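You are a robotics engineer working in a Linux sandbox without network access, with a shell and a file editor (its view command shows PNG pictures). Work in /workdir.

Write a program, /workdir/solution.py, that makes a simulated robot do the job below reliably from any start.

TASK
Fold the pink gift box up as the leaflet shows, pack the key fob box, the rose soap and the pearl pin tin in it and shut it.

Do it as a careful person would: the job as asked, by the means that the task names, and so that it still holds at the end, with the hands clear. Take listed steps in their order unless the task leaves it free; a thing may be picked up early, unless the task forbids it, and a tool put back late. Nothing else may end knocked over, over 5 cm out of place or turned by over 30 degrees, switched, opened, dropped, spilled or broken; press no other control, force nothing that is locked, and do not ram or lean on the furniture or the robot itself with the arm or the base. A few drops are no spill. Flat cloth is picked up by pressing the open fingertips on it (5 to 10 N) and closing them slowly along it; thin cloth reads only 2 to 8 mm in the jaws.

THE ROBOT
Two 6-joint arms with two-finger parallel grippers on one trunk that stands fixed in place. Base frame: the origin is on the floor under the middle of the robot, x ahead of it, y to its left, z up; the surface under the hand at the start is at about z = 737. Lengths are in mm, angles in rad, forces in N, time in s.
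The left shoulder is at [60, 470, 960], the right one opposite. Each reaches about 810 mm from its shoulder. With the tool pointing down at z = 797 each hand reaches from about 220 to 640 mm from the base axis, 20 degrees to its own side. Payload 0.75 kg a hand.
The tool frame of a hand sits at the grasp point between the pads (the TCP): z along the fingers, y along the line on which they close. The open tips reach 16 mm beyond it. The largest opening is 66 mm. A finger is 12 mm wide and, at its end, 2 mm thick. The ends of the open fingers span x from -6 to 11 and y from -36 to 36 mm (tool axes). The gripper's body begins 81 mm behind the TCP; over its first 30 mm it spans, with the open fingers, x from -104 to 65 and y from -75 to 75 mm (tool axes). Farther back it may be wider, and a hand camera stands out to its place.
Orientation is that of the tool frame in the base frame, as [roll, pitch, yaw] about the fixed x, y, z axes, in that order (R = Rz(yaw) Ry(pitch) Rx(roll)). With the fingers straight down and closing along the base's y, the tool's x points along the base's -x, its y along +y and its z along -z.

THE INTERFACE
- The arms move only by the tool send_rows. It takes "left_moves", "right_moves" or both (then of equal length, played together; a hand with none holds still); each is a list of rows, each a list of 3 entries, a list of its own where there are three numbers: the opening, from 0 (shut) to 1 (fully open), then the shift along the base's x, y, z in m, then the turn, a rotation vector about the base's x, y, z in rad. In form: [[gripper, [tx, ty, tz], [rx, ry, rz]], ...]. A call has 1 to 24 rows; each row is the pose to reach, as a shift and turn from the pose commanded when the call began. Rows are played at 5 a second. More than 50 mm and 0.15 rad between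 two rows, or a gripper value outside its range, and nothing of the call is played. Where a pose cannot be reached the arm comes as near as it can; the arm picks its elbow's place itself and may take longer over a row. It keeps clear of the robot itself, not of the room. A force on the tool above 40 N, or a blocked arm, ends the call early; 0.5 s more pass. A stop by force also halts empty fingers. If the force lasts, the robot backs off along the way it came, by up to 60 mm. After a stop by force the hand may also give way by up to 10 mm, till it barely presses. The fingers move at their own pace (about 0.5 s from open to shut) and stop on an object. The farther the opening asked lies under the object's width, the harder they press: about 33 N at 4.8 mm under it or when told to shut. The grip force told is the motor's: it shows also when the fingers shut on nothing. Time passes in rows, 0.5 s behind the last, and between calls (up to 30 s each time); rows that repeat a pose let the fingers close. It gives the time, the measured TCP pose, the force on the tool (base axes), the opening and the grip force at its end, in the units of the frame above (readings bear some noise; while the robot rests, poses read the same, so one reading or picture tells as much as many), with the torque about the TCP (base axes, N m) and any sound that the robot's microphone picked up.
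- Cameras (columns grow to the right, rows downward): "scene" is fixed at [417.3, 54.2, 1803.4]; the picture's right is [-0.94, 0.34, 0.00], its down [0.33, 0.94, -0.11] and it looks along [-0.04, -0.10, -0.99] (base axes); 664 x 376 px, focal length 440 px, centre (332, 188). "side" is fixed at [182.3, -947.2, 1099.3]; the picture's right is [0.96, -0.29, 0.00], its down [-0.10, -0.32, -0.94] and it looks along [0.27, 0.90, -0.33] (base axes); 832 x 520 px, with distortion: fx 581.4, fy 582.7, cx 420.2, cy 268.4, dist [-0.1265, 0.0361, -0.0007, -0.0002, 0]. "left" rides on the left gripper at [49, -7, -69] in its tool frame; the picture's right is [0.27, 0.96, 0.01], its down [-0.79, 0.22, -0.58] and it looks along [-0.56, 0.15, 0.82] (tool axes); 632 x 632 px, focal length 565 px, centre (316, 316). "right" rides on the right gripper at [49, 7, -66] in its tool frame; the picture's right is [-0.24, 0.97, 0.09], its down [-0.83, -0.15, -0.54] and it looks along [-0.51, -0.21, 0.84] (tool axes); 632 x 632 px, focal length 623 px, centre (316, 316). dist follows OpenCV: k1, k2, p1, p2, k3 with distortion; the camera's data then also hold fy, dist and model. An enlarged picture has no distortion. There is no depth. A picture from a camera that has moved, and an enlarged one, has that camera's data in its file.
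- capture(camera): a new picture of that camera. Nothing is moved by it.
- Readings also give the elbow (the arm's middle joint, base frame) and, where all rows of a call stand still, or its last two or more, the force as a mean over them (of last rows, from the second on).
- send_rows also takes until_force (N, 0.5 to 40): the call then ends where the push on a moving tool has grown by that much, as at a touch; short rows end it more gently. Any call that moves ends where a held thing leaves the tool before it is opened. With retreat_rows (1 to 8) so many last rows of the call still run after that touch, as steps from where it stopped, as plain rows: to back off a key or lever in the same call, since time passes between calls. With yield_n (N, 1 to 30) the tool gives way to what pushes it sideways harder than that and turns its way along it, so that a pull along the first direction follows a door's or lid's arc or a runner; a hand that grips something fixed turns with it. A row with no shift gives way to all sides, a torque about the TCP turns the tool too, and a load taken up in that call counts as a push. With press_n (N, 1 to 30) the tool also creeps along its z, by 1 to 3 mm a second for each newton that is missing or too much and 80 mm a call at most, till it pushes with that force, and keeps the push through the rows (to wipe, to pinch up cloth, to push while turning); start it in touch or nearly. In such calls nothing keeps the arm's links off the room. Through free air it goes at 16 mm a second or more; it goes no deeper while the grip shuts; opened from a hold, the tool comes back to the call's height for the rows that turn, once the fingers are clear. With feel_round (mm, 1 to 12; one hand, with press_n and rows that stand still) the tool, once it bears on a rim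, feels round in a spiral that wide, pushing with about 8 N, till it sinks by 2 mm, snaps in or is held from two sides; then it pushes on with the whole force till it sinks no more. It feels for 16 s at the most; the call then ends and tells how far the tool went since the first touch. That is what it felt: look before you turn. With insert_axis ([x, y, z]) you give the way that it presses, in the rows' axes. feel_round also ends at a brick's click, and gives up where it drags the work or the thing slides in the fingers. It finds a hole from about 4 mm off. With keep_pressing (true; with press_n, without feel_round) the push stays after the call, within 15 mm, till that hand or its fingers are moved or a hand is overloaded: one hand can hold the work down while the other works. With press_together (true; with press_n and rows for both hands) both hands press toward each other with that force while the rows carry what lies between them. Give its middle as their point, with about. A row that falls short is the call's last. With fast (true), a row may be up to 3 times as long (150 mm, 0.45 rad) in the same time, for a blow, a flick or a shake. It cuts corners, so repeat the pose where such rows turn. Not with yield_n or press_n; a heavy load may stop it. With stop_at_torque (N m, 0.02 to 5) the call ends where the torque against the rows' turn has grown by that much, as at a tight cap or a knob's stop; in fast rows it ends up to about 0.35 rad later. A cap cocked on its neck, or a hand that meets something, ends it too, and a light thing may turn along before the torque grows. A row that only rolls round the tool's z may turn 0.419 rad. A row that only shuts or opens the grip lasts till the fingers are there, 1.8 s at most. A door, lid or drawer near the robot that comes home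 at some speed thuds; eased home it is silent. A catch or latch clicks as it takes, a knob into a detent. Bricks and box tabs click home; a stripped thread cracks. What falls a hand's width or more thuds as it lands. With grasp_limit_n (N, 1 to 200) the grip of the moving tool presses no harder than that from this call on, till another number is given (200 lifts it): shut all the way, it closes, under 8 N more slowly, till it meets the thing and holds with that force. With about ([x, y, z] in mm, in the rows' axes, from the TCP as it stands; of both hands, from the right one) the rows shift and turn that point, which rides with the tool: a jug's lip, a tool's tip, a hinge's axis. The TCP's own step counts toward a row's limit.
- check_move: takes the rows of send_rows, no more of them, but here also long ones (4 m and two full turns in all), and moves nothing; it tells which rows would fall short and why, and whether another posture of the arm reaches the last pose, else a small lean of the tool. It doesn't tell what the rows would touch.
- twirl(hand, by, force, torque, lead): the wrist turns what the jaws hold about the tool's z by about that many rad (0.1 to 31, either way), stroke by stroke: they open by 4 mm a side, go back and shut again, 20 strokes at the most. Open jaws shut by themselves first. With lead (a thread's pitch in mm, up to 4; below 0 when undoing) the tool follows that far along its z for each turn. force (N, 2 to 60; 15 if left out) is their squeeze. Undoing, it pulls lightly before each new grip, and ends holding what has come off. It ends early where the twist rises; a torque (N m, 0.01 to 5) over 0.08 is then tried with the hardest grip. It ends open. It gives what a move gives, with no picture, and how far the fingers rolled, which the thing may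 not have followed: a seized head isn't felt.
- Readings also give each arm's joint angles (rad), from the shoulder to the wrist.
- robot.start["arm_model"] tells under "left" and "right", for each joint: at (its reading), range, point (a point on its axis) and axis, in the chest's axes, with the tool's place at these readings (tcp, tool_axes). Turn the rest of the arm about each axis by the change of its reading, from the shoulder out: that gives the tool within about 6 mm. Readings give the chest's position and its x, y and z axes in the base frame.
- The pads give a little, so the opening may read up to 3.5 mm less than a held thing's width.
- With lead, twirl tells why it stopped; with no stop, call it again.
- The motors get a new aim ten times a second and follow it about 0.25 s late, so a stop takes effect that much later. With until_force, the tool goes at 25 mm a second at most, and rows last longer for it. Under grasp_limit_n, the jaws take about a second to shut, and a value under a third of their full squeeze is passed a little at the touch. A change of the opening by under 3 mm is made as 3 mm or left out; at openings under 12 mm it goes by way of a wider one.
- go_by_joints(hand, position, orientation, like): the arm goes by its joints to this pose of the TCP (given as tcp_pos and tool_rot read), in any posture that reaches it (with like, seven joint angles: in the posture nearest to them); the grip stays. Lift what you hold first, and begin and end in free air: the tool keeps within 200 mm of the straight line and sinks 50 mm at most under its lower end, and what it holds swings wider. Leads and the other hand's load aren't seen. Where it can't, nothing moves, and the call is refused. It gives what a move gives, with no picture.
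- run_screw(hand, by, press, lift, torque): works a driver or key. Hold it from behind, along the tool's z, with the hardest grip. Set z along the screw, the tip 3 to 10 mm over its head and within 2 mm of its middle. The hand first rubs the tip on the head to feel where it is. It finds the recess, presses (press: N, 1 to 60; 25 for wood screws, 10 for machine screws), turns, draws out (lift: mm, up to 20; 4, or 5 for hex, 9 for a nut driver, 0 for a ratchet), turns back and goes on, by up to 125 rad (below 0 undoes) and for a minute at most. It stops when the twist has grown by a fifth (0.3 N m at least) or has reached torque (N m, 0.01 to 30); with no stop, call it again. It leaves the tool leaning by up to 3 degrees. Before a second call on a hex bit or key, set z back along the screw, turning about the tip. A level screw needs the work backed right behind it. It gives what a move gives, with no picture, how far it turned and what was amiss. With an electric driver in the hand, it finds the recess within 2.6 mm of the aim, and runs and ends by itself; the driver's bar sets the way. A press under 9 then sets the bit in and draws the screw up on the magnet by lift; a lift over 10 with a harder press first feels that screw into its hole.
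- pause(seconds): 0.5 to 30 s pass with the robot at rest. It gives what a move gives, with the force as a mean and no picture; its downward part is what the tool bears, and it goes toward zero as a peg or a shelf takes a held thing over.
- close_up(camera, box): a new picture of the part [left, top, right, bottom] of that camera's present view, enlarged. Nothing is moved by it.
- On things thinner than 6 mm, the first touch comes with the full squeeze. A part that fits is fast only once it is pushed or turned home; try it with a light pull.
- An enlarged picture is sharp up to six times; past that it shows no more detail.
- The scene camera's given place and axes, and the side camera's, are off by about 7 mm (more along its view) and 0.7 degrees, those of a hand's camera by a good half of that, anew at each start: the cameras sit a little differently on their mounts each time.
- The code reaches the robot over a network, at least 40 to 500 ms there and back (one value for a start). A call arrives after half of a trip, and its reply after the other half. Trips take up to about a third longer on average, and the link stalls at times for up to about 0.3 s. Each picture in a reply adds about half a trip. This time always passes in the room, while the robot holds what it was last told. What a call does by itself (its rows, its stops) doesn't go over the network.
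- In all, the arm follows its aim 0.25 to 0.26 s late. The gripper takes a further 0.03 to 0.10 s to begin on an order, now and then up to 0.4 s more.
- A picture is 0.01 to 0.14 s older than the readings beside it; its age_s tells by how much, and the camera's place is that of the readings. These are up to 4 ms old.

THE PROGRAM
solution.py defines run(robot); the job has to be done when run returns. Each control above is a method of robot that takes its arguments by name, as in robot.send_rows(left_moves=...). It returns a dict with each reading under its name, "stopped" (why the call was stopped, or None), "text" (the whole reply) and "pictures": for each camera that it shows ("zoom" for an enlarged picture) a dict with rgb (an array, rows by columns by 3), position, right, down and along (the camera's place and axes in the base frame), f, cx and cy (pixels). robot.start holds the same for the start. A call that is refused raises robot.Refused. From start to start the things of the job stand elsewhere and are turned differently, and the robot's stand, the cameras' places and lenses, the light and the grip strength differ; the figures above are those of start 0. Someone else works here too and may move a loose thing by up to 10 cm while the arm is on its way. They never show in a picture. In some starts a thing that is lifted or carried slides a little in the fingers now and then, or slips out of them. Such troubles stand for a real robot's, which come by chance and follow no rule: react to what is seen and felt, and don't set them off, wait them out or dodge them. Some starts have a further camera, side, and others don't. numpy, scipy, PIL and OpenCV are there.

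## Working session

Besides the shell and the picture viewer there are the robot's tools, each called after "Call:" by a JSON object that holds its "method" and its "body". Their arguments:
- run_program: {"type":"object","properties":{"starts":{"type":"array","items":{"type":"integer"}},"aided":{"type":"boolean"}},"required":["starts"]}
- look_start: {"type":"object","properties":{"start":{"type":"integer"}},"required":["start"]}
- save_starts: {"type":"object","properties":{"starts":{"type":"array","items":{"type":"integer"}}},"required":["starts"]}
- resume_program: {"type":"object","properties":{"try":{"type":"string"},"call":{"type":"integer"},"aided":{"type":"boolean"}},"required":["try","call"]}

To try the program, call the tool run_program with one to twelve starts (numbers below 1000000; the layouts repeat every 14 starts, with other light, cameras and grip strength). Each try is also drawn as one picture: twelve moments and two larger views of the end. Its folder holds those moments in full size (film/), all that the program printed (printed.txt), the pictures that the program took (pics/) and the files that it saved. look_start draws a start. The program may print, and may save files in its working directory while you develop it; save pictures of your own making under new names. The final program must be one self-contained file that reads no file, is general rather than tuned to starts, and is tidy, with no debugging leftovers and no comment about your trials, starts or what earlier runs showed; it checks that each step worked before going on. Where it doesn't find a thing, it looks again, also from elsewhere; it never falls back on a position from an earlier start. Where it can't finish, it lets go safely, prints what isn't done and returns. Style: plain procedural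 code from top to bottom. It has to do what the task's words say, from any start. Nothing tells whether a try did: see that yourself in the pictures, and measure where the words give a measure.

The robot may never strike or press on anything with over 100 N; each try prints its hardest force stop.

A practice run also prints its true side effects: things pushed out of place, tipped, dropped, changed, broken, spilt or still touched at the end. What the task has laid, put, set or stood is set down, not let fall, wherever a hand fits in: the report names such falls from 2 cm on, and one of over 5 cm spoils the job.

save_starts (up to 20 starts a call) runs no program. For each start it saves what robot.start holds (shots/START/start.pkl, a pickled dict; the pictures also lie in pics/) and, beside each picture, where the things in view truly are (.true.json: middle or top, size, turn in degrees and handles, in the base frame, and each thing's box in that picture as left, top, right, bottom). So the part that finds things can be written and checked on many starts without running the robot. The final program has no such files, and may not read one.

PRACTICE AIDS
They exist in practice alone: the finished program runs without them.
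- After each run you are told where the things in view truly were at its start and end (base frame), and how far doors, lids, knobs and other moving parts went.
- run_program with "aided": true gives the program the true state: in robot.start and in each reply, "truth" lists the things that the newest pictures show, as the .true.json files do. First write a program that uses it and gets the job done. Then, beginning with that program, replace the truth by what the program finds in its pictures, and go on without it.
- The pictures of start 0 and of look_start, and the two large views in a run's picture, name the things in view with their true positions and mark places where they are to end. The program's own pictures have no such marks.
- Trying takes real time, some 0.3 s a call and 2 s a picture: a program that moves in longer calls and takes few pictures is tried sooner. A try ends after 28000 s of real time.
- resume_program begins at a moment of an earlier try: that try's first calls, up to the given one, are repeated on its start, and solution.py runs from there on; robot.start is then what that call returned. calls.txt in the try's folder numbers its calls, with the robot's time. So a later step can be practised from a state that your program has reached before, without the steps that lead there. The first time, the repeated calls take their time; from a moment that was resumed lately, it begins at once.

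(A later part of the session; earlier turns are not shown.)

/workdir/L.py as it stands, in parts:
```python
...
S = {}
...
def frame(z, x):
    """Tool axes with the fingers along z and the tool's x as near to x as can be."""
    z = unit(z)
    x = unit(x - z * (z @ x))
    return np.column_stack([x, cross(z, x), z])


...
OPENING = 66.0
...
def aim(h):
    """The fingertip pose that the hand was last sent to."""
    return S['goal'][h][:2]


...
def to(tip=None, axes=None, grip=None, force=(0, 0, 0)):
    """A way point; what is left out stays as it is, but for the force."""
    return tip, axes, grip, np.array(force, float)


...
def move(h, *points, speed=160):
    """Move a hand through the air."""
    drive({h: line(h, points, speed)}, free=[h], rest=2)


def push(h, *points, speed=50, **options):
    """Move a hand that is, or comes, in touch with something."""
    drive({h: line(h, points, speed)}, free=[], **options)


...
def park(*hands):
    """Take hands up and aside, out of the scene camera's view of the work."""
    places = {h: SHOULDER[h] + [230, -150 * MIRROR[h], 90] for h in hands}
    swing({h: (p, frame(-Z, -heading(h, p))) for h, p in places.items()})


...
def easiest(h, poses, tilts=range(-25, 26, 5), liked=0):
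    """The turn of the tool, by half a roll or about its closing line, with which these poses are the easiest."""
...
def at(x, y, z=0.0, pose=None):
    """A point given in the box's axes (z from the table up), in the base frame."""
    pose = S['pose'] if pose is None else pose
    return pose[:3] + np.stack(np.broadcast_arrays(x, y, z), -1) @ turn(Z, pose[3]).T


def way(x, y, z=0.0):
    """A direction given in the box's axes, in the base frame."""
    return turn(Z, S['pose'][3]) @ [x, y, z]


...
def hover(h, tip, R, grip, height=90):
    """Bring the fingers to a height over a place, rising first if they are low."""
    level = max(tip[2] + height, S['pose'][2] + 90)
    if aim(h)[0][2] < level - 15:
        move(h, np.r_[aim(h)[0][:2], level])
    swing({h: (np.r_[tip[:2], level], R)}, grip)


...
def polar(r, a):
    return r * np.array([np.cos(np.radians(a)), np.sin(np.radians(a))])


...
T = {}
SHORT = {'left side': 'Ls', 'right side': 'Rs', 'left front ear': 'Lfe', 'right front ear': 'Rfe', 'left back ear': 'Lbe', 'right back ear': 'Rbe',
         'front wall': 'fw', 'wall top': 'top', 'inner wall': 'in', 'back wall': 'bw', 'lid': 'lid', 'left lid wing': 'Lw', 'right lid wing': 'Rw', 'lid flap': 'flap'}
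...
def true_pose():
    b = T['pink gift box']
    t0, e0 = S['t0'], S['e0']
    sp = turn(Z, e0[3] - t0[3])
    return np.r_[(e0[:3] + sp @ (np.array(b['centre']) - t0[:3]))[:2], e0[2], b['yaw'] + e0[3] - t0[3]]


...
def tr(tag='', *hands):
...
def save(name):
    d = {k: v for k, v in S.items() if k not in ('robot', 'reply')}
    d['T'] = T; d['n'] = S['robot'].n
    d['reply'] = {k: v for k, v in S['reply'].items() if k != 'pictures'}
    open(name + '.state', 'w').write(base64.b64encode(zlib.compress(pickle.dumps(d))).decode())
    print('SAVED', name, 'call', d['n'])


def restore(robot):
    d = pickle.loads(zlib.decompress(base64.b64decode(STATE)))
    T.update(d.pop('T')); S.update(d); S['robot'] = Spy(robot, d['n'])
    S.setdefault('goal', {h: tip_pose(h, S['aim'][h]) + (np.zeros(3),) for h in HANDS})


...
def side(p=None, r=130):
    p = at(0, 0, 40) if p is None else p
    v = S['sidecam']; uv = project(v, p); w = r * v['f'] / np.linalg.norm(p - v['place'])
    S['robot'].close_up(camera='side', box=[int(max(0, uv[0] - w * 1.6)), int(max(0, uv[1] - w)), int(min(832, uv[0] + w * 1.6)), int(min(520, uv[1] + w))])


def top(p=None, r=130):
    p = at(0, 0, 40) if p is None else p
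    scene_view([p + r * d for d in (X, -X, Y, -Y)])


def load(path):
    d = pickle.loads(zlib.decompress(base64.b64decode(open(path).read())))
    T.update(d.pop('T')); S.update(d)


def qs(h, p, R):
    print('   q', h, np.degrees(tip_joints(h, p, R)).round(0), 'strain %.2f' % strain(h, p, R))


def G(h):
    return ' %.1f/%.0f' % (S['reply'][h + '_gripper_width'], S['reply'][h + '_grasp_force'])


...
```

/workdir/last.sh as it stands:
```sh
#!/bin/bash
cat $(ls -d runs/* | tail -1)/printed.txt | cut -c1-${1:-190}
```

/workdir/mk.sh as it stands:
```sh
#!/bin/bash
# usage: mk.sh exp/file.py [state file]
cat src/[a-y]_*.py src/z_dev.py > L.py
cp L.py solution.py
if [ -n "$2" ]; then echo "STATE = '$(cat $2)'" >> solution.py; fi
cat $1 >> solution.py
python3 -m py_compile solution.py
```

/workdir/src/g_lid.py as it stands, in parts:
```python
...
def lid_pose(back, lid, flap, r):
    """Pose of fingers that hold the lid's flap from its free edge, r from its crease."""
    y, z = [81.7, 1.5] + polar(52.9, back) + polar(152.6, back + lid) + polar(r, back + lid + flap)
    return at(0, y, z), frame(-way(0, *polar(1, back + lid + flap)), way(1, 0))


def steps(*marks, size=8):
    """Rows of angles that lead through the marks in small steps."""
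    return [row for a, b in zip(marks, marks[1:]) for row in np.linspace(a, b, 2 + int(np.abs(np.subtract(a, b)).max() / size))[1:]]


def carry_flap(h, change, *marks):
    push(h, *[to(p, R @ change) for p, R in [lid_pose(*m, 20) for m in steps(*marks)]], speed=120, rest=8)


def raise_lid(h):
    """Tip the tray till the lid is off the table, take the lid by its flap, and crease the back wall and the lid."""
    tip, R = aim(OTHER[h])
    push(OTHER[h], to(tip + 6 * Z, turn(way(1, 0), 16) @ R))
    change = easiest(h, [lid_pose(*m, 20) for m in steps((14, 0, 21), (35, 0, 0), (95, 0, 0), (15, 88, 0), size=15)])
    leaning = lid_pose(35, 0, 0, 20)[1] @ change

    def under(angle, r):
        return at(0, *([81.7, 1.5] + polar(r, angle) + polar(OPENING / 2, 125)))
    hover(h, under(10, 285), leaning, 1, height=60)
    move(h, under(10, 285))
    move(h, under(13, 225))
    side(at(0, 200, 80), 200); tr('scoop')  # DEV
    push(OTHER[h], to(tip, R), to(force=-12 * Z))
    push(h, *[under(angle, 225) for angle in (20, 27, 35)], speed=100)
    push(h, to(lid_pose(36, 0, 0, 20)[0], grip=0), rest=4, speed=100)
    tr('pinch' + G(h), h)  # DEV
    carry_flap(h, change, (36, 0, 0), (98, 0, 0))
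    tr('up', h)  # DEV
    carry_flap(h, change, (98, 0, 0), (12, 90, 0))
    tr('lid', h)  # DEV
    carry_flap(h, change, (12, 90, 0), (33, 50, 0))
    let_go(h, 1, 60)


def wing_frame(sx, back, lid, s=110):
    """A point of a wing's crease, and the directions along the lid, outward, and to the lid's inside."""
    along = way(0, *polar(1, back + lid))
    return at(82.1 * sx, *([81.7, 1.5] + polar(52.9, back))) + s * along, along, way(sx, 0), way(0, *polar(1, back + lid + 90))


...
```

View /workdir/v/a.png

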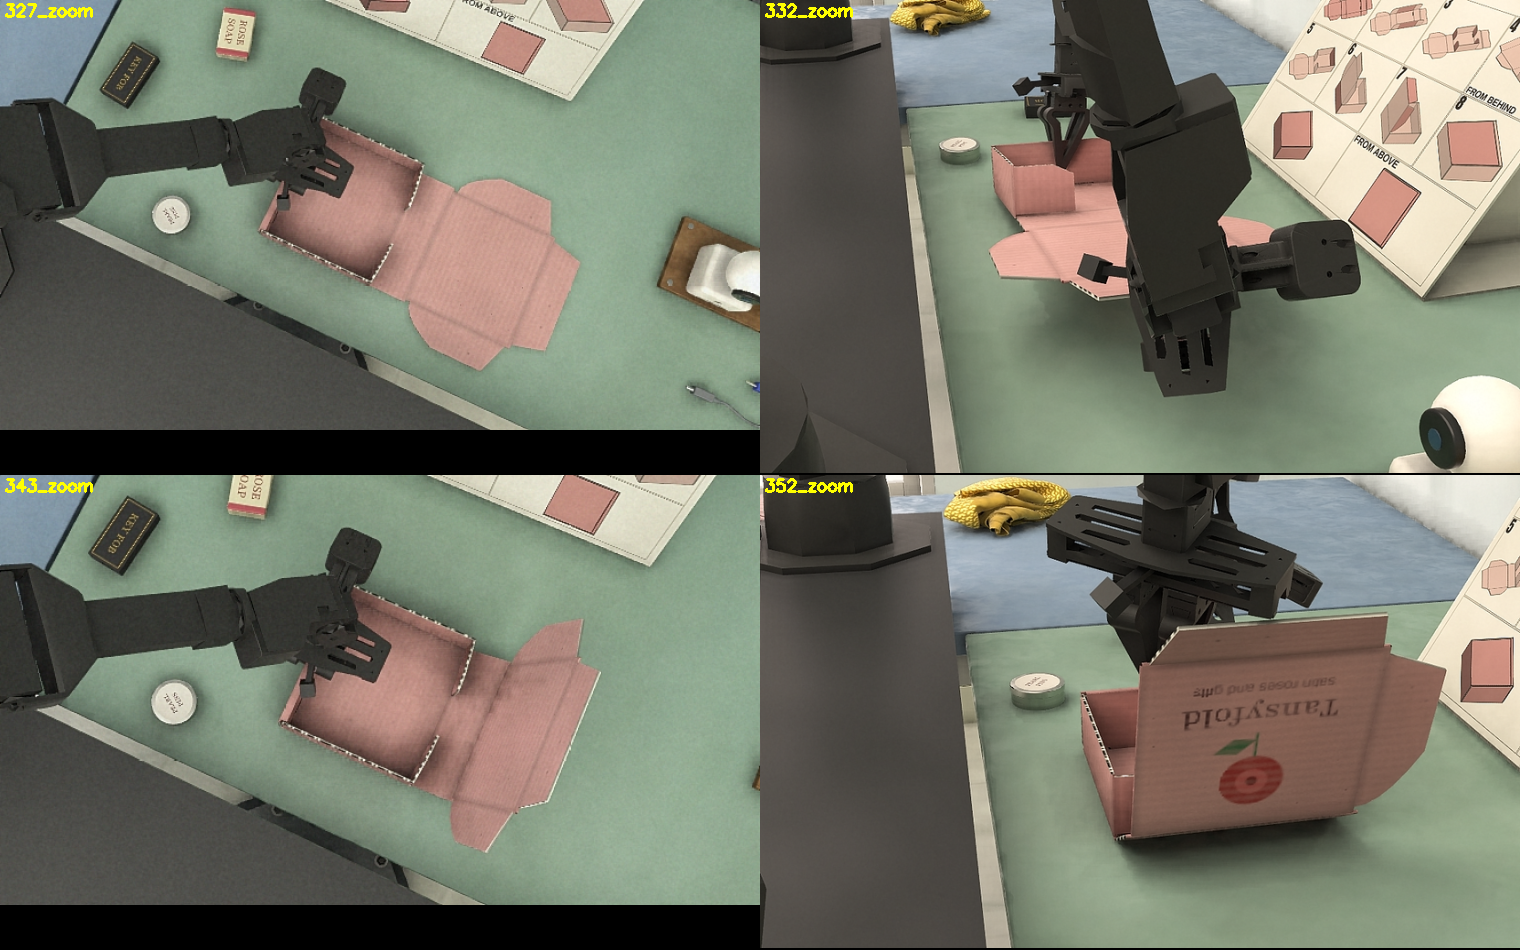

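```bash
cd /workdir && python3 - <<'E'
import json,glob
f=glob.glob('shots/4/**/*scene*.true.json',recursive=True)[0]
d=json.load(open(f))
for x in (d if isinstance(d,list) else d.get('things',d)):
    if any(k in x['name'] for k in ('lid','soap','back wall')) or x['name']=='pink gift box': print(x)
E
python3 - <<'E'
import re
s=open('/workdir/src/g_lid.py').read()
i=s.index('def wing_frame')
s=s[:i]+'''def wing_frame(sx, back, lid, s=117):
    """A point of a wing's crease, and the directions along the lid, outward, and to the lid's inside."""
    along = way(0, *polar(1, back + lid))
    return at(82.1 * sx, *([81.7, 1.5] + polar(52.9, back))) + s * along, along, way(sx, 0), way(0, *polar(1, back + lid + 90))


def twist_wing(h, sx, back, lid):
    hinge, along, out, inward = wing_frame(sx, back, lid)
    spokes = [polar(1, a) @ [out, inward] for a in np.linspace(0, 125, 17)]
    poses = [(hinge + 26 * spoke, frame(-along, spoke)) for spoke in spokes]
    change = easiest(h, poses[::2], (-20, -15, -10, -5, 0), -20)
    path = [to(p, R @ change) for p, R in poses]
    qs(h, *path[0][:2]); qs(h, *path[-1][:2]); print(change[:, 2])  # DEV
    hover(h, path[0][0] + 40 * along + 20 * out, path[0][1], 1, height=70)
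    move(h, path[0][0] + 40 * along + 20 * out, path[0])
    push(h, to(grip=0), rest=3)
    tr('pinch' + G(h), h)  # DEV
    push(h, *path[1:], speed=100, rest=6)
    side(hinge, 150); tr('twisted' + G(h), h)  # DEV
    push(h, *path[:8:-1], speed=100)
    push(h, to(grip=0.4), to(), to(), aim(h)[0] + 35 * along + 10 * out, aim(h)[0] + 40 * along + 70 * out, speed=100)


def squeeze_wing(h, sx, back, lid):
    hinge, along, out, inward = wing_frame(sx, back, lid)

    def straddle(angle, r, away=0):
        opening = polar(1, 90 + angle / 2) @ [out, inward]
        half = np.radians(90 - angle / 2)
        return hinge + (r * np.cos(half) - away) * opening, frame(-along, opening), min(1, (2 * r * np.sin(half) + 3) / OPENING)
    poses = [straddle(*row) for row in ((70, 40, 50), (70, 40, 6), (85, 36), (100, 36), (120, 36), (140, 36), (160, 36))]
    change = easiest(h, [p[:2] for p in poses], (0, 5, 10, 15), 15)
    path = [to(p, R @ change, grip) for p, R, grip in poses]
    qs(h, *path[0][:2]); qs(h, *path[-1][:2]); print(change[:, 2])  # DEV
    hover(h, *path[0][:3], height=110)
    move(h, path[0])
    push(h, path[1])
    side(hinge, 150); tr('astride' + G(h), h)  # DEV
    push(h, *path[2:5])
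    tr('half' + G(h), h)  # DEV
    push(h, *path[5:], rest=8)
    side(hinge, 150); tr('squeezed' + G(h), h)  # DEV
    push(h, *path[:2:-1], to(grip=1), to(), aim(h)[0] + 60 * out, speed=100)
'''
open('/workdir/src/g_lid.py','w').write(s)
E
cat > exp/e29.py <<'E'
def run(robot):
    restore(robot)
    for k in ('left back ear', 'right back ear', 'left side', 'left front ear', 'right side', 'right front ear', 'front wall', 'wall top', 'inner wall'): SHORT.pop(k)
    for sx in (1, -1):
        twist_wing('right', sx, T['back wall']['now'], T['lid']['now'])
        tr('free')
        squeeze_wing('right', sx, T['back wall']['now'], T['lid']['now'])
        move('right', aim('right')[0] + 110 * Z)
        park('right'); top(r=250); tr('done'); S['pose'] = true_pose()
    save('wings')
E
./mk.sh exp/e29.py runs/057_start4/lidup.state
```

```text
{'name': 'pink gift box', 'centre': [395.0, -13.0, 735.0], 'size': [173.0, 163.0, 3.0], 'yaw': -179.0, 'tilt': 0, 'foot_top_z': [734.0, 737.0], 'box': [340, 151, 438, 252]}
{'name': 'rose soap', 'centre': [523.0, 276.0, 743.0], 'size': [70.0, 46.0, 20.0], 'yaw': -164.0, 'tilt': 0, 'foot_top_z': [734.0, 753.0], 'box': [284, 78, 309, 112]}
{'name': 'pink gift box back wall', 'centre': [397.0, -121.0, 735.0], 'moves': 'turns', 'axis': [-1.0, -0.02, 0.0], 'pivot': [397.0, -95.0, 735.0], 'now': -0.0, 'shut_open': [90.0, 0.0], 'box': [408, 180, 460, 262]}
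{'name': 'pink gift box lid', 'centre': [399.0, -224.0, 735.0], 'moves': 'turns', 'axis': [-1.0, -0.02, 0.0], 'pivot': [398.0, -148.0, 735.0], 'now': 0.0, 'shut_open': [90.0, 0.0], 'box': [448, 191, 524, 289]}
```

Call:
{"method": "resume_program", "body": {"try": "057_start4", "call": 284, "aided": true}}

```text
start 4: the program crashed; ended at 757 s after 31 calls; force stops 0; side effects: order box front is still touched; order box inner is still touched; picture: runs/058_start4/film.png
truly, at the start (base frame, mm): pink gift box middle [395.0, -13.0, 735.0], turned -179.0 degrees; key fob box middle [404.0, 385.0, 743.0], turned 174.0 degrees; pink gift box inside top [395.0, -15.0, 737.0], turned -179.0 degrees; rose soap middle [523.0, 276.0, 743.0], turned -164.0 degrees; pearl pin tin middle [251.0, 241.0, 743.0], turned 58.0 degrees; pink gift box right side middle [282.0, -16.0, 735.0], turned to -0.0 degrees (shut 90.0, open 0.0); pink gift box front wall middle [393.0, 95.0, 735.0], turned to -0.0 degrees (shut 90.0, open 0.0); pink gift box right front ear middle [280.0, 92.0, 735.0], turned to -0.0 degrees (shut 90.0, open 0.0); pink gift box wall top middle [392.0, 125.0, 735.0], turned to -0.0 degrees (shut 90.0, open 0.0); pink gift box back wall middle [397.0, -121.0, 735.0], turned to -0.0 degrees (shut 90.0, open 0.0); pink gift box inner wall middle [391.0, 154.0, 735.0], turned to -0.0 degrees (shut 90.0, open 0.0); pink gift box right back ear middle [284.0, -123.0, 735.0], turned to 0.0 degrees (shut 90.0, open 0.0); pink gift box left side middle [508.0, -11.0, 735.0], turned to -0.0 degrees (shut 90.0, open 0.0); pink gift box left front ear middle [506.0, 97.0, 735.0], turned to -0.0 degrees (shut 90.0, open 0.0); pink gift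 box left back ear middle [510.0, -118.0, 735.0], turned to 0.0 degrees (shut 90.0, open 0.0); pink gift box lid middle [399.0, -224.0, 735.0], turned to 0.0 degrees (shut 90.0, open 0.0)
truly, at the end (base frame, mm): pink gift box middle [371.0, 41.0, 735.0], turned -177.0 degrees; key fob box middle [404.0, 385.0, 743.0], turned 174.0 degrees; pink gift box inside top [371.0, 39.0, 737.0], turned -177.0 degrees; rose soap middle [523.0, 276.0, 743.0], turned -164.0 degrees; pearl pin tin middle [251.0, 241.0, 743.0], turned 58.0 degrees; pink gift box inner wall middle [368.0, 116.0, 763.0], turned to 100.9 degrees (shut 90.0, open 0.0); pink gift box front wall middle [367.0, 122.0, 762.0], turned to 89.7 degrees (shut 90.0, open 0.0); pink gift box wall top middle [367.0, 119.0, 789.0], turned to 79.5 degrees (shut 90.0, open 0.0); pink gift box left front ear middle [425.0, 122.0, 762.0], turned to 89.6 degrees (shut 90.0, open 0.0); pink gift box right side middle [284.0, 37.0, 762.0], turned to 89.5 degrees (shut 90.0, open 0.0); pink gift box left side middle [458.0, 45.0, 762.0], turned to 89.2 degrees (shut 90.0, open 0.0); pink gift box left lid wing middle [468.0, -97.0, 841.0], turned to 66.2 degrees (shut 90.0, open 0.0); pink gift box right back ear middle [317.0, -43.0, 762.0], turned to 84.4 degrees (shut 90.0, open 0.0); pink gift box left back ear middle [432.0, -38.0, 762.0], turned to 83.8 degrees (shut 90.0, open 0.0); pink gift box lid flap middle [380.0, -159.0, 920.0], turned to -8.5 degrees (shut 90.0, open 0.0); pink gift box back wall middle [376.0, -64.0, 748.0], turned to 28.7 degrees (shut 90.0, open 0.0)
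truly, parts that move: pink gift box right side turns from 90 (shut) to 0 (open) degrees: -0 at the start, -0 to 89.9 on the way, 89.5 at the end; pink gift box front wall turns from 90 (shut) to 0 (open) degrees: -0 at the start, -0 to 90.4 on the way, 89.7 at the end; pink gift box right front ear turns from 90 (shut) to 0 (open) degrees: -0 at the start, -0 to -0 on the way, -0 at the end; pink gift box wall top turns from 90 (shut) to 0 (open) degrees: -0 at the start, -0 to 80.6 on the way, 79.5 at the end; pink gift box back wall turns from 90 (shut) to 0 (open) degrees: -0 at the start, -2 to 90.4 on the way, 28.7 at the end; pink gift box inner wall turns from 90 (shut) to 0 (open) degrees: -0 at the start, -0 to 100.9 on the way, 100.9 at the end; pink gift box right back ear turns from 90 (shut) to 0 (open) degrees: 0 at the start, 0 to 85.1 on the way, 84.4 at the end; pink gift box left side turns from 90 (shut) to 0 (open) degrees: -0 at the start, -0 to 89.9 on the way, 89.2 at the end
00
[0.1 0.  1. ]
[298] astride 66.0/0 bw=30.2 lid=47.9 Rw=67.2 flap=-1.0 box[0. 0.] 0 t0 | r [ 74.1 145.4 142.3] e[ 1.7 -0.7  0.2] F[ 3.  3. -0.]
[299] half 39.5/1 bw=30.0 lid=51.3 Rw=113.3 flap=1.0 box[-2.  0.] 1 t0 | r [ 65.4 138.6 141.9] e[10.3 -5.8 -0.6] F[6. 4. 1.]
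   [300] stopped in row 5 (right hand): the held thing left the tool; the commanded pose is now the measured one
[302] squeezed 15.8/2 bw=27.1 lid=49.4 Rw=153.2 flap=1.0 box[-5. -1.] 3 t0 | r [ 50.1 151.8 138.8] e[ 2.9 -1.7 -1.2] F[3. 1. 1.]
[306] done bw=30.0 lid=44.5 Rw=85.2 flap~1.0 box[-5. -1.] 2 t0
   q right [35. 39. 64. 13. 68. 30.] strain 0.26
   q right [ 40.  34.  73.  13.  64. -90.] strain 0.04
[0. 0. 1.]
[309] pinch 1.8/33 bw~30.0 lid=43.7 Rw~85.2 flap=1.0 box[ 1. -0.] 0 t0 | r [-106.8  158.3  138.6] e[ 1.3 -0.5 -2.1] F[ 0. -0. -3.]
[312] twisted 2.0/33 bw~30.0 lid=40.0 Lw=120.9 Rw=85.2 flap=-21.6 box[0. 1.] 1 t0 | r [-69.8 139.9 145.6] e[-2.6  1.6 -0.8] F[-9. -6. -1.]
[314] free bw=28.7 lid~37.8 Lw=66.2 Rw~85.2 flap=-8.5 box[ 1. -0.] 0 t0
   q right [24. 38. 78. 40. 66. 59.] strain 0.00
   q right [31. 35. 77. 31. 72. 27.] strain 0.00
[0.3 0.  1. ]
   [315] right hand out of reach, approached as far as the arm can: row 1 (row 1: the arm is stretched; short by 23.0 mm and 0.0 rad)
[('right_moves', [(0.4, [-3.7, -2.4, 23.3], [0.0, 0.0, -0.002]), (0.4, [-11.0, -7.2, 59.7], [0.014, -0.02, -0.002]), (0.4, [-11.0, -7.2, 59.7], [0.014, -0.02, -0.002])])] [0.581, 1.068, 0.0, 0.237, 0.237, 1.693, -0.602]
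Traceback (most recent call last):
  File "solution.py", line 950, in run
    squeeze_wing('right', sx, T['back wall']['now'], T['lid']['now'])
    ~~~~~~~~~~~~^^^^^^^^^^^^^^^^^^^^^^^^^^^^^^^^^^^^^^^^^^^^^^^^^^^^^
  File "solution.py", line 815, in squeeze_wing
    hover(h, *path[0][:3], height=110)
    ~~~~~^^^^^^^^^^^^^^^^^^^^^^^^^^^^^
  File "solution.py", line 559, in hover
    move(h, np.r_[aim(h)[0][:2], level])
    ~~~~^^^^^^^^^^^^^^^^^^^^^^^^^^^^^^^^
  File "solution.py", line 212, in move
    drive({h: line(h, points, speed)}, free=[h], rest=2)
    ~~~~~^^^^^^^^^^^^^^^^^^^^^^^^^^^^^^^^^^^^^^^^^^^^^^^
  File "solution.py", line 183, in drive
    raise RuntimeError('a move was stopped: %s' % (stopped or 'out of reach'))
RuntimeError: a move was stopped: out of reach
```

```bash
cd /workdir && python3 - <<'E'
s=open('/workdir/src/g_lid.py').read()
s=s.replace('''    carry_flap(h, change, (98, 0, 0), (12, 90, 0))
    tr('lid', h)  # DEV
    carry_flap(h, change, (12, 90, 0), (33, 50, 0))
''','''    carry_flap(h, change, (98, 0, 0), (45, 60, 0))
    tr('lid', h)  # DEV
    carry_flap(h, change, (45, 60, 0), (47, 30, 0))
''').replace('(95, 0, 0), (15, 88, 0)','(95, 0, 0), (45, 60, 0)')
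s=s.replace("hover(h, *path[0][:3], height=110)","hover(h, *path[0][:3], height=35)")
s=s.replace("(140, 36), (160, 36))]","(140, 36), (155, 36), (165, 36))]")
s=s.replace("aim(h)[0] + 40 * along + 70 * out, speed=100)","aim(h)[0] + 35 * along + 50 * out, speed=100)")
s+='''

def fold_flap(h, back, lid, flap):
    marks = (back, lid, flap), (32, 8, 45), (30, 6, 95)
    change = easiest(h, [lid_pose(*m, 20) for m in steps(*marks, size=15)])
    tip, R = lid_pose(*marks[0], 62)
    hover(h, tip, R @ change, 1, height=0)
    move(h, lid_pose(*marks[0], 20)[0])
    push(h, to(grip=0), rest=3)
    tr('pinch' + G(h), h)  # DEV
    carry_flap(h, change, *marks)
    qs(h, *aim(h)); side(at(0, 150, 100), 170); tr('flap' + G(h), h)  # DEV
    carry_flap(h, change, marks[-1], (40, 20, 55))
    push(h, to(grip=0.7), to(), to(), lid_pose(40, 20, 55, 70)[0], speed=100)
'''
open('/workdir/src/g_lid.py','w').write(s)
E
cat > exp/e29.py <<'E'
def run(robot):
    restore(robot)
    for k in ('left back ear', 'right back ear', 'left side', 'left front ear', 'right side', 'right front ear', 'front wall', 'wall top', 'inner wall'): SHORT.pop(k)
    push('left', to(), aim('left')[0] + [-10, 45, 0], speed=100)
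    top(r=300); S['pose'] = true_pose()
    raise_lid('right')
    park('right')
    push('left', to(), aim('left')[0] + [-15, -60, 0], to(force=-12 * Z), speed=100)
    top(r=250); tr('raised'); S['pose'] = true_pose(); save('lidup')
    for sx in (1, -1):
        twist_wing('right', sx, T['back wall']['now'], T['lid']['now'])
        tr('free')
        squeeze_wing('right', sx, T['back wall']['now'], T['lid']['now'])
        move('right', aim('right')[0] + 90 * Z)
        park('right'); top(r=250); tr('done'); S['pose'] = true_pose()
    save('wings')
    fold_flap('right', T['back wall']['now'], T['lid']['now'], T['lid flap']['now'])
    park('right'); top(r=250); tr('done'); S['pose'] = true_pose(); save('flap')
E
./mk.sh exp/e29.py runs/056_start4/clicked.state
```

```text
(no output)
```

Call:
{"method": "resume_program", "body": {"try": "056_start4", "call": 267, "aided": true}}

```text
start 4: the program crashed; ended at 712 s after 31 calls; force stops 1, the hardest at 40 N; side effects: order box front is still touched; order box inner is still touched; order box lid is still touched; order box flap is still touched; picture: runs/059_start4/film.png
truly, at the start (base frame, mm): pink gift box middle [395.0, -13.0, 735.0], turned -179.0 degrees; key fob box middle [404.0, 385.0, 743.0], turned 174.0 degrees; pink gift box inside top [395.0, -15.0, 737.0], turned -179.0 degrees; rose soap middle [523.0, 276.0, 743.0], turned -164.0 degrees; pearl pin tin middle [251.0, 241.0, 743.0], turned 58.0 degrees; pink gift box right side middle [282.0, -16.0, 735.0], turned to -0.0 degrees (shut 90.0, open 0.0); pink gift box front wall middle [393.0, 95.0, 735.0], turned to -0.0 degrees (shut 90.0, open 0.0); pink gift box right front ear middle [280.0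, 92.0, 735.0], turned to -0.0 degrees (shut 90.0, open 0.0); pink gift box wall top middle [392.0, 125.0, 735.0], turned to -0.0 degrees (shut 90.0, open 0.0); pink gift box back wall middle [397.0, -121.0, 735.0], turned to -0.0 degrees (shut 90.0, open 0.0); pink gift box inner wall middle [391.0, 154.0, 735.0], turned to -0.0 degrees (shut 90.0, open 0.0); pink gift box right back ear middle [284.0, -123.0, 735.0], turned to 0.0 degrees (shut 90.0, open 0.0); pink gift box left side middle [508.0, -11.0, 735.0], turned to -0.0 degrees (shut 90.0, open 0.0); pink gift box left front ear middle [506.0, 97.0, 735.0], turned to -0.0 degrees (shut 90.0, open 0.0); pink gift box left back ear middle [510.0, -118.0, 735.0], turned to 0.0 degrees (shut 90.0, open 0.0); pink gift box lid middle [399.0, -224.0, 735.0], turned to 0.0 degrees (shut 90.0, open 0.0)
truly, at the end (base frame, mm): pink gift box middle [362.0, -12.0, 735.0], turned -177.0 degrees; key fob box middle [404.0, 385.0, 743.0], turned 174.0 degrees; pink gift box inside top [362.0, -13.0, 737.0], turned -177.0 degrees; rose soap middle [523.0, 276.0, 743.0], turned -164.0 degrees; pearl pin tin middle [251.0, 241.0, 743.0], turned 58.0 degrees; pink gift box inner wall middle [358.0, 63.0, 763.0], turned to 100.6 degrees (shut 90.0, open 0.0); pink gift box front wall middle [358.0, 70.0, 762.0], turned to 90.2 degrees (shut 90.0, open 0.0); pink gift box wall top middle [358.0, 66.0, 789.0], turned to 79.9 degrees (shut 90.0, open 0.0); pink gift box left front ear middle [415.0, 70.0, 762.0], turned to 89.8 degrees (shut 90.0, open 0.0); pink gift box right lid wing middle [280.0, -169.0, 815.0], turned to 66.6 degrees (shut 90.0, open 0.0); pink gift box lid flap middle [374.0, -227.0, 890.0], turned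 to -11.5 degrees (shut 90.0, open 0.0); pink gift box right side middle [276.0, -16.0, 762.0], turned to 89.7 degrees (shut 90.0, open 0.0); pink gift box left side middle [449.0, -7.0, 762.0], turned to 89.4 degrees (shut 90.0, open 0.0); pink gift box lid middle [371.0, -180.0, 804.0], turned to 63.8 degrees (shut 90.0, open 0.0); pink gift box right back ear middle [309.0, -96.0, 762.0], turned to 84.3 degrees (shut 90.0, open 0.0); pink gift box left back ear middle [424.0, -90.0, 762.0], turned to 83.8 degrees (shut 90.0, open 0.0)
truly, parts that move: pink gift box right side turns from 90 (shut) to 0 (open) degrees: -0 at the start, -0 to 89.9 on the way, 89.7 at the end; pink gift box front wall turns from 90 (shut) to 0 (open) degrees: -0 at the start, -0 to 90.4 on the way, 90.2 at the end; pink gift box right front ear turns from 90 (shut) to 0 (open) degrees: -0 at the start, -0 to -0 on the way, -0 at the end; pink gift box wall top turns from 90 (shut) to 0 (open) degrees: -0 at the start, -0 to 80.6 on the way, 79.9 at the end; pink gift box back wall turns from 90 (shut) to 0 (open) degrees: -0 at the start, -2 to 90.3 on the way, 39 at the end; pink gift box inner wall turns from 90 (shut) to 0 (open) degrees: -0 at the start, -0 to 100.6 on the way, 100.6 at the end; pink gift box right back ear turns from 90 (shut) to 0 (open) degrees: 0 at the start, 0 to 87 on the way, 84.3 at the end; pink gift box left side turns from 90 (shut) to 0 (open) degrees: -0 at the start, -0 to 89.9 on the way, 89.4 at the end
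[274] scoop bw~-2.0 Rw=1.3 box[0. 2.] -0 t15
[277] pinch 1.8/34 bw~-2.0 lid=10.8 Rw=1.3 flap=-2.1 box[0. 1.] 1 t2 | r [ -2.  266.6 134.5] e[-2.   2.4  0.4] F[-2. -1.  0.]
[279] up bw=90.3 lid=10.9 Rw=1.3 flap=-3.3 box[0. 0.] 1 t0 | r [ -1.5  48.7 226.4] e[-1.5 -1.6  1.6] F[ 5. 10. -3.]
[280] lid bw~90.3 lid=54.1 Rw=1.3 box[0. 0.] 1 t0 | r [ -1.7  70.7 211.5] e[-1.7 -3.7  5.9] F[ 0. -0.  6.]
[285] raised bw=41.7 lid=29.3 Rw=1.3 flap~-1.3 box[14. 56.] 1 t0
SAVED lidup call 285
   q right [  54.   -4.  131.   12.   35. -133.] strain 0.20
   q right [ 48.   7. 113.  15.  51. -15.] strain 0.00
[-0.1  0.   1. ]
[290] pinch 1.8/33 bw~41.7 lid=29.8 flap=-1.3 box[0. 1.] 0 t0 | r [108.3 158.1 147.3] e[ 0.2 -1.2 -0. ] F[4. 3. 1.]
[293] twisted 2.0/33 bw=39.0 lid=33.4 Rw=121.6 flap=-24.2 box[0. 1.] 0 t0 | r [ 70.  137.9 152.9] e[ 2.8 -1.3 -1.3] F[5. 5. 3.]
[295] free bw~39.0 lid=29.6 Rw=66.6 flap=-10.0 box[-1.  1.] 0 t0
   q right [ 44.  -3. 132.  25.  38. -28.] strain 0.08
   q right [ 41.   5. 120.  24.  43.  19.] strain 0.00
[0. 0. 1.]
   [298] stops so far: 1, the hardest at 40 N
   [298] stopped in row 4 (right hand): the force on the tool passed its limit at 40 N (the readings are from after the stop); the commanded pose is now the measured one
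Traceback (most recent call last):
  File "solution.py", line 970, in run
    squeeze_wing('right', sx, T['back wall']['now'], T['lid']['now'])
    ~~~~~~~~~~~~^^^^^^^^^^^^^^^^^^^^^^^^^^^^^^^^^^^^^^^^^^^^^^^^^^^^^
  File "solution.py", line 817, in squeeze_wing
    push(h, path[1])
    ~~~~^^^^^^^^^^^^
  File "solution.py", line 217, in push
    drive({h: line(h, points, speed)}, free=[], **options)
    ~~~~~^^^^^^^^^^^^^^^^^^^^^^^^^^^^^^^^^^^^^^^^^^^^^^^^^
  File "solution.py", line 183, in drive
    raise RuntimeError('a move was stopped: %s' % (stopped or 'out of reach'))
RuntimeError: a move was stopped: stopped in row 4 (right hand): the force on the tool passed its limit at 40 N (the readings are from after the stop); the commanded pose is now the measured one
```

```bash
cd /workdir && ./last.sh | head -32
```

```text
[274] scoop bw~-2.0 Rw=1.3 box[0. 2.] -0 t15
[277] pinch 1.8/34 bw~-2.0 lid=10.8 Rw=1.3 flap=-2.1 box[0. 1.] 1 t2 | r [ -2.  266.6 134.5] e[-2.   2.4  0.4] F[-2. -1.  0.]
[279] up bw=90.3 lid=10.9 Rw=1.3 flap=-3.3 box[0. 0.] 1 t0 | r [ -1.5  48.7 226.4] e[-1.5 -1.6  1.6] F[ 5. 10. -3.]
[280] lid bw~90.3 lid=54.1 Rw=1.3 box[0. 0.] 1 t0 | r [ -1.7  70.7 211.5] e[-1.7 -3.7  5.9] F[ 0. -0.  6.]
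[285] raised bw=41.7 lid=29.3 Rw=1.3 flap~-1.3 box[14. 56.] 1 t0
SAVED lidup call 285
   q right [  54.   -4.  131.   12.   35. -133.] strain 0.20
   q right [ 48.   7. 113.  15.  51. -15.] strain 0.00
[-0.1  0.   1. ]
[290] pinch 1.8/33 bw~41.7 lid=29.8 flap=-1.3 box[0. 1.] 0 t0 | r [108.3 158.1 147.3] e[ 0.2 -1.2 -0. ] F[4. 3. 1.]
[293] twisted 2.0/33 bw=39.0 lid=33.4 Rw=121.6 flap=-24.2 box[0. 1.] 0 t0 | r [ 70.  137.9 152.9] e[ 2.8 -1.3 -1.3] F[5. 5. 3.]
[295] free bw~39.0 lid=29.6 Rw=66.6 flap=-10.0 box[-1.  1.] 0 t0
   q right [ 44.  -3. 132.  25.  38. -28.] strain 0.08
   q right [ 41.   5. 120.  24.  43.  19.] strain 0.00
[0. 0. 1.]
   [298] stops so far: 1, the hardest at 40 N
   [298] stopped in row 4 (right hand): the force on the tool passed its limit at 40 N (the readings are from after the stop); the commanded pose is now the measured one
Traceback (most recent call last):
  File "solution.py", line 970, in run
    squeeze_wing('right', sx, T['back wall']['now'], T['lid']['now'])
    ~~~~~~~~~~~~^^^^^^^^^^^^^^^^^^^^^^^^^^^^^^^^^^^^^^^^^^^^^^^^^^^^^
  File "solution.py", line 817, in squeeze_wing
    push(h, path[1])
    ~~~~^^^^^^^^^^^^
  File "solution.py", line 217, in push
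    drive({h: line(h, points, speed)}, free=[], **options)
    ~~~~~^^^^^^^^^^^^^^^^^^^^^^^^^^^^^^^^^^^^^^^^^^^^^^^^^
  File "solution.py", line 183, in drive
```

```bash
cd /workdir && python3 -c "
import cv2
im=cv2.imread('runs/059_start4/film.png');print(im.shape)
h=im.shape[0];cv2.imwrite('v/a.png',im[int(h*0.58):])"
```

```text
(1000, 1280, 3)
```

View /workdir/v/a.png

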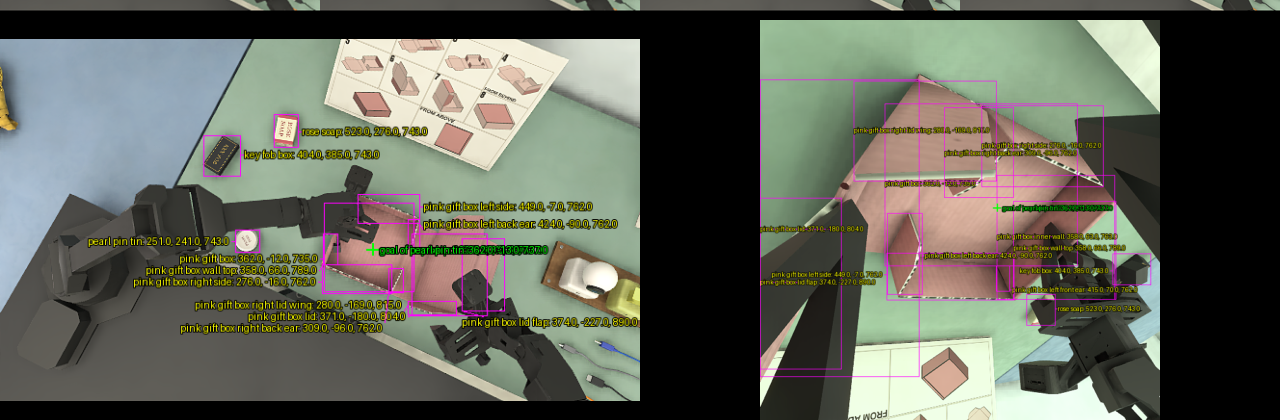

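```bash
cd /workdir && ls runs/059_start4/film; tail -6 runs/059_start4/calls.txt; python3 -c "
import cv2,glob,numpy as np
fs=sorted(glob.glob('runs/059_start4/film/*'))
ims=[cv2.imread(f) for f in fs[-2:]]+[cv2.imread(sorted(glob.glob('runs/058_start4/pics/*.png'))[1])]
cv2.imwrite('v/a.png',np.hstack([cv2.resize(i,(i.shape[1]*420//i.shape[0],420)) for i in ims[1:]]))"
```

```text
00_628s.png
01_628s.png
02_664s.png
03_664s.png
04_664s.png
05_664s.png
06_698s.png
07_698s.png
08_698s.png
09_698s.png
10_712s.png
11_712s.png
293 698.5 s close_up
294 702.7 s send_rows
295 705.3 s send_rows
296 709.1 s send_rows
297 710.7 s send_rows
298 712.2 s send_rows
```

View /workdir/v/a.png

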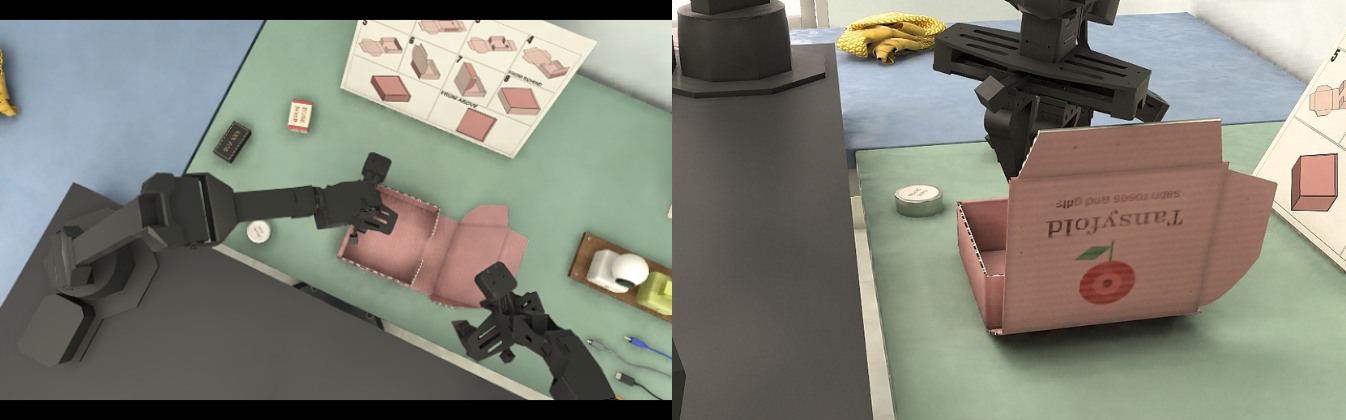

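```bash
cd /workdir && python3 - <<'E'
s=open('/workdir/src/g_lid.py').read()
i=s.index('def squeeze_wing'); j=s.index('def fold_flap')
s=s[:i]+'''def squeeze_wing(h, sx, back, lid):
    hinge, along, out, inward = wing_frame(sx, back, lid, 119)

    def straddle(on_wing, slant, gap=None):
        gap = gap or (on_wing[1] + 3) / polar(1, slant)[1]
        return hinge + (on_wing - polar(gap / 2, slant)) @ [out, inward], frame(-along, polar(1, slant + 90) @ [out, inward]), gap / OPENING
    poses = [straddle(np.array([x, 33]), 65, OPENING) for x in (85, 24)]
    poses += [straddle(polar(38, a) + polar(4, a - 90), slant) for a, slant in ((80, 62), (100, 62), (120, 65), (140, 72), (152, 78))]
    poses.append(straddle(np.array([-36, 10]), 82, 12))
    change = easiest(h, [p[:2] for p in poses], (0, 5, 10, 15), 15)
    path = [to(p, R @ change, grip) for p, R, grip in poses]
    qs(h, *path[0][:2]); qs(h, *path[-1][:2]); print(change[:, 2])  # DEV
    hover(h, path[0][0] + 30 * along, *path[0][1:3], height=0)
    move(h, path[0])
    move(h, path[1])
    side(hinge, 150); tr('astride' + G(h), h)  # DEV
    push(h, *path[2:5])
    tr('half' + G(h), h)  # DEV
    push(h, *path[5:], rest=8)
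    side(hinge, 150); tr('squeezed' + G(h), h)  # DEV
    push(h, *path[:2:-1], path[1], path[0], speed=100)


'''+s[j:]
open('/workdir/src/g_lid.py','w').write(s)
s=open('/workdir/exp/e29.py').read().split('\n')
open('/workdir/exp/e30.py','w').write('\n'.join(s[:3]+s[9:]))
E
./mk.sh exp/e30.py runs/059_start4/lidup.state
```

```text
(no output)
```

Call:
{"method": "resume_program", "body": {"try": "059_start4", "call": 285, "aided": true}}

```text
start 4: the program ran to its end; ended at 803 s after 52 calls; force stops 0; side effects: order box front is still touched; order box inner is still touched; picture: runs/060_start4/film.png
truly, at the start (base frame, mm): pink gift box middle [395.0, -13.0, 735.0], turned -179.0 degrees; key fob box middle [404.0, 385.0, 743.0], turned 174.0 degrees; pink gift box inside top [395.0, -15.0, 737.0], turned -179.0 degrees; rose soap middle [523.0, 276.0, 743.0], turned -164.0 degrees; pearl pin tin middle [251.0, 241.0, 743.0], turned 58.0 degrees; pink gift box right side middle [282.0, -16.0, 735.0], turned to -0.0 degrees (shut 90.0, open 0.0); pink gift box front wall middle [393.0, 95.0, 735.0], turned to -0.0 degrees (shut 90.0, open 0.0); pink gift box right front ear middle [280.0, 92.0, 735.0], turned to -0.0 degrees (shut 90.0, open 0.0); pink gift box wall top middle [392.0, 125.0, 735.0], turned to -0.0 degrees (shut 90.0, open 0.0); pink gift box back wall middle [397.0, -121.0, 735.0], turned to -0.0 degrees (shut 90.0, open 0.0); pink gift box inner wall middle [391.0, 154.0, 735.0], turned to -0.0 degrees (shut 90.0, open 0.0); pink gift box right back ear middle [284.0, -123.0, 735.0], turned to 0.0 degrees (shut 90.0, open 0.0); pink gift box left side middle [508.0, -11.0, 735.0], turned to -0.0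 degrees (shut 90.0, open 0.0); pink gift box left front ear middle [506.0, 97.0, 735.0], turned to -0.0 degrees (shut 90.0, open 0.0); pink gift box left back ear middle [510.0, -118.0, 735.0], turned to 0.0 degrees (shut 90.0, open 0.0); pink gift box lid middle [399.0, -224.0, 735.0], turned to 0.0 degrees (shut 90.0, open 0.0)
truly, at the end (base frame, mm): pink gift box middle [346.0, -22.0, 735.0], turned 179.0 degrees; key fob box middle [404.0, 385.0, 743.0], turned 174.0 degrees; pink gift box inside top [346.0, -24.0, 737.0], turned 179.0 degrees; rose soap middle [523.0, 276.0, 743.0], turned -164.0 degrees; pearl pin tin middle [251.0, 241.0, 743.0], turned 58.0 degrees; pink gift box inner wall middle [347.0, 53.0, 763.0], turned to 101.2 degrees (shut 90.0, open 0.0); pink gift box front wall middle [347.0, 60.0, 762.0], turned to 89.7 degrees (shut 90.0, open 0.0); pink gift box wall top middle [347.0, 56.0, 789.0], turned to 79.2 degrees (shut 90.0, open 0.0); pink gift box left front ear middle [404.0, 56.0, 762.0], turned to 89.6 degrees (shut 90.0, open 0.0); pink gift box right side middle [259.0, -21.0, 762.0], turned to 89.6 degrees (shut 90.0, open 0.0); pink gift box left side middle [433.0, -23.0, 762.0], turned to 89.3 degrees (shut 90.0, open 0.0); pink gift box right back ear middle [287.0, -102.0, 762.0], turned to 85.4 degrees (shut 90.0, open 0.0); pink gift box left back ear middle [402.0, -104.0, 762.0], turned to 85.0 degrees (shut 90.0, open 0.0); pink gift box back wall middle [344.0, -125.0, 751.0], turned to 36.2 degrees (shut 90.0, open 0.0); pink gift box lid middle [343.0, -184.0, 833.0], turned to 24.1 degrees (shut 90.0, open 0.0); pink gift box right lid wing middle [262.0, -167.0, 846.0], turned to 91.4 degrees (shut 90.0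, open 0.0)
truly, parts that move: pink gift box right side turns from 90 (shut) to 0 (open) degrees: -0 at the start, -0 to 89.9 on the way, 89.6 at the end; pink gift box front wall turns from 90 (shut) to 0 (open) degrees: -0 at the start, -0 to 90.4 on the way, 89.7 at the end; pink gift box right front ear turns from 90 (shut) to 0 (open) degrees: -0 at the start, -0 to 89.6 on the way, 89.6 at the end; pink gift box wall top turns from 90 (shut) to 0 (open) degrees: -0 at the start, -0 to 80.6 on the way, 79.2 at the end; pink gift box back wall turns from 90 (shut) to 0 (open) degrees: -0 at the start, -2 to 90.3 on the way, 36.2 at the end; pink gift box inner wall turns from 90 (shut) to 0 (open) degrees: -0 at the start, -0 to 101.2 on the way, 101.2 at the end; pink gift box right back ear turns from 90 (shut) to 0 (open) degrees: 0 at the start, 0 to 87 on the way, 85.4 at the end; pink gift box left side turns from 90 (shut) to 0 (open) degrees: -0 at the start, -0 to 89.9 on the way, 89.3 at the end
.4] F[1. 1. 1.]
[293] twisted 2.0/33 bw=37.8 lid=35.2 Rw=121.3 flap=-26.7 box[0. 1.] -1 t0 | r [ 71.4 138.3 152.3] e[ 4.3 -0.8 -1.9] F[5. 5. 3.]
[295] free bw~37.8 lid=29.3 Rw=66.5 flap=-11.5 box[0. 1.] 0 t0
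   q right [ 55.  -8. 137.  23.  35.  13.] strain 0.23
   q right [ 39.   5. 121.  26.  42.  15.] strain 0.00
[0. 0. 1.]
[299] astride 66.0/0 bw~37.8 lid=29.6 Rw=68.5 flap=-11.5 box[0. 1.] 0 t0 | r [ 92.  165.7 144.2] e[-0.2 -1.3 -0.6] F[ 2. -0.  1.]
[300] half 42.2/1 bw=40.9 lid=31.2 Rw=115.3 flap=-7.8 box[-3.  1.] 1 t0 | r [ 63.7 151.6 148.8] e[ 5.9 -3.5 -0.9] F[6. 2. 1.]
   [301] stopped in row 5 (right hand): the held thing left the tool; the commanded pose is now the measured one
[303] squeezed 11.0/4 bw=38.9 lid=30.2 Rw=161.9 flap=-7.8 box[-7.  1.] 3 t0 | r [ 46.8 164.8 143.6] e[ 1.5 -1.3 -1.5] F[3. 1. 2.]
[307] done bw=40.4 lid=29.3 Rw=91.5 flap~-8.1 box[-6.  1.] 2 t0
   q right [27. 36. 71. 23. 75. 18.] strain 0.09
   q right [ 38.  22.  91.   7.  55. -90.] strain 0.00
[-0.2  0.   1. ]
[310] pinch 1.8/33 bw~40.4 lid=29.3 Rw~91.5 flap=-8.1 box[0. 0.] 0 t0 | r [-107.1  163.6  143.6] e[ 1.   1.  -1.9] F[-4. -2. -0.]
[313] twisted 2.0/33 bw~40.4 lid=27.3 Lw=122.8 Rw=91.5 flap=-8.2 box[ 1. -0.] 0 t0 | r [-67.5 143.  153. ] e[-0.4  0.4  0.1] F[-6. -5. -2.]
[315] free bw~40.4 lid=25.8 Lw=67.2 Rw~91.5 flap=-8.3 box[ 1. -0.] 0 t0
   q right [23. 39. 67. 27. 71. 38.] strain 0.21
   q right [28. 21. 97. 28. 58. 21.] strain 0.00
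[0.1 0.  1. ]
[319] astride 65.8/0 bw~41.1 lid=25.8 Lw=67.2 Rw~91.5 flap=-8.3 box[ 1. -0.] 0 t0 | r [-91.7 167.6 145.5] e[ 0.4  0.4 -0.5] F[-8. -3. -2.]
[320] half 42.0/0 bw~41.1 lid=27.5 Lw=90.5 Rw~91.5 flap=-8.3 box[9. 3.] -3 t0 | r [-62.2 158.8 152.2] e[-4.5  3.4  1.1] F[-9. -1. -1.]
   [321] stopped in row 5 (right hand): the held thing left the tool; the commanded pose is now the measured one
[323] squeezed 12.8/3 bw~41.1 lid=27.4 Lw=126.5 Rw~91.5 flap=-8.3 box[14.  3.] -6 t0 | r [-49.5 172.2 148.1] e[-4.2  5.9  1.8] F[-5. -1. -2.]
[327] done bw=41.9 lid=28.2 Lw~76.2 Rw=91.4 flap~-8.3 box[13.  3.] -5 t0
SAVED wings call 327
[330] pinch 1.8/33 bw~41.9 lid=28.1 Lw=76.2 Rw=91.4 flap=-8.3 box[0. 0.] 1 t0 | r [  0.8 183.  195.6] e[ 0.8  0.5 -2.3] F[0. 0. 2.]
   q right [ 51.  30.  93. -24.  91.  63.] strain 0.00
[333] flap 2.0/34 bw~41.9 lid=20.7 Lw=76.2 Rw=91.4 flap=88.1 box[1. 1.] 1 t0 | r [ -0.2 235.1 135.7] e[-0.2 -2.8  2.9] F[3. 3. 0.]
[337] done bw=36.2 lid=24.1 Lw~76.2 Rw=91.4 flap~48.2 box[-0.  1.] 1 t0
SAVED flap call 337
```

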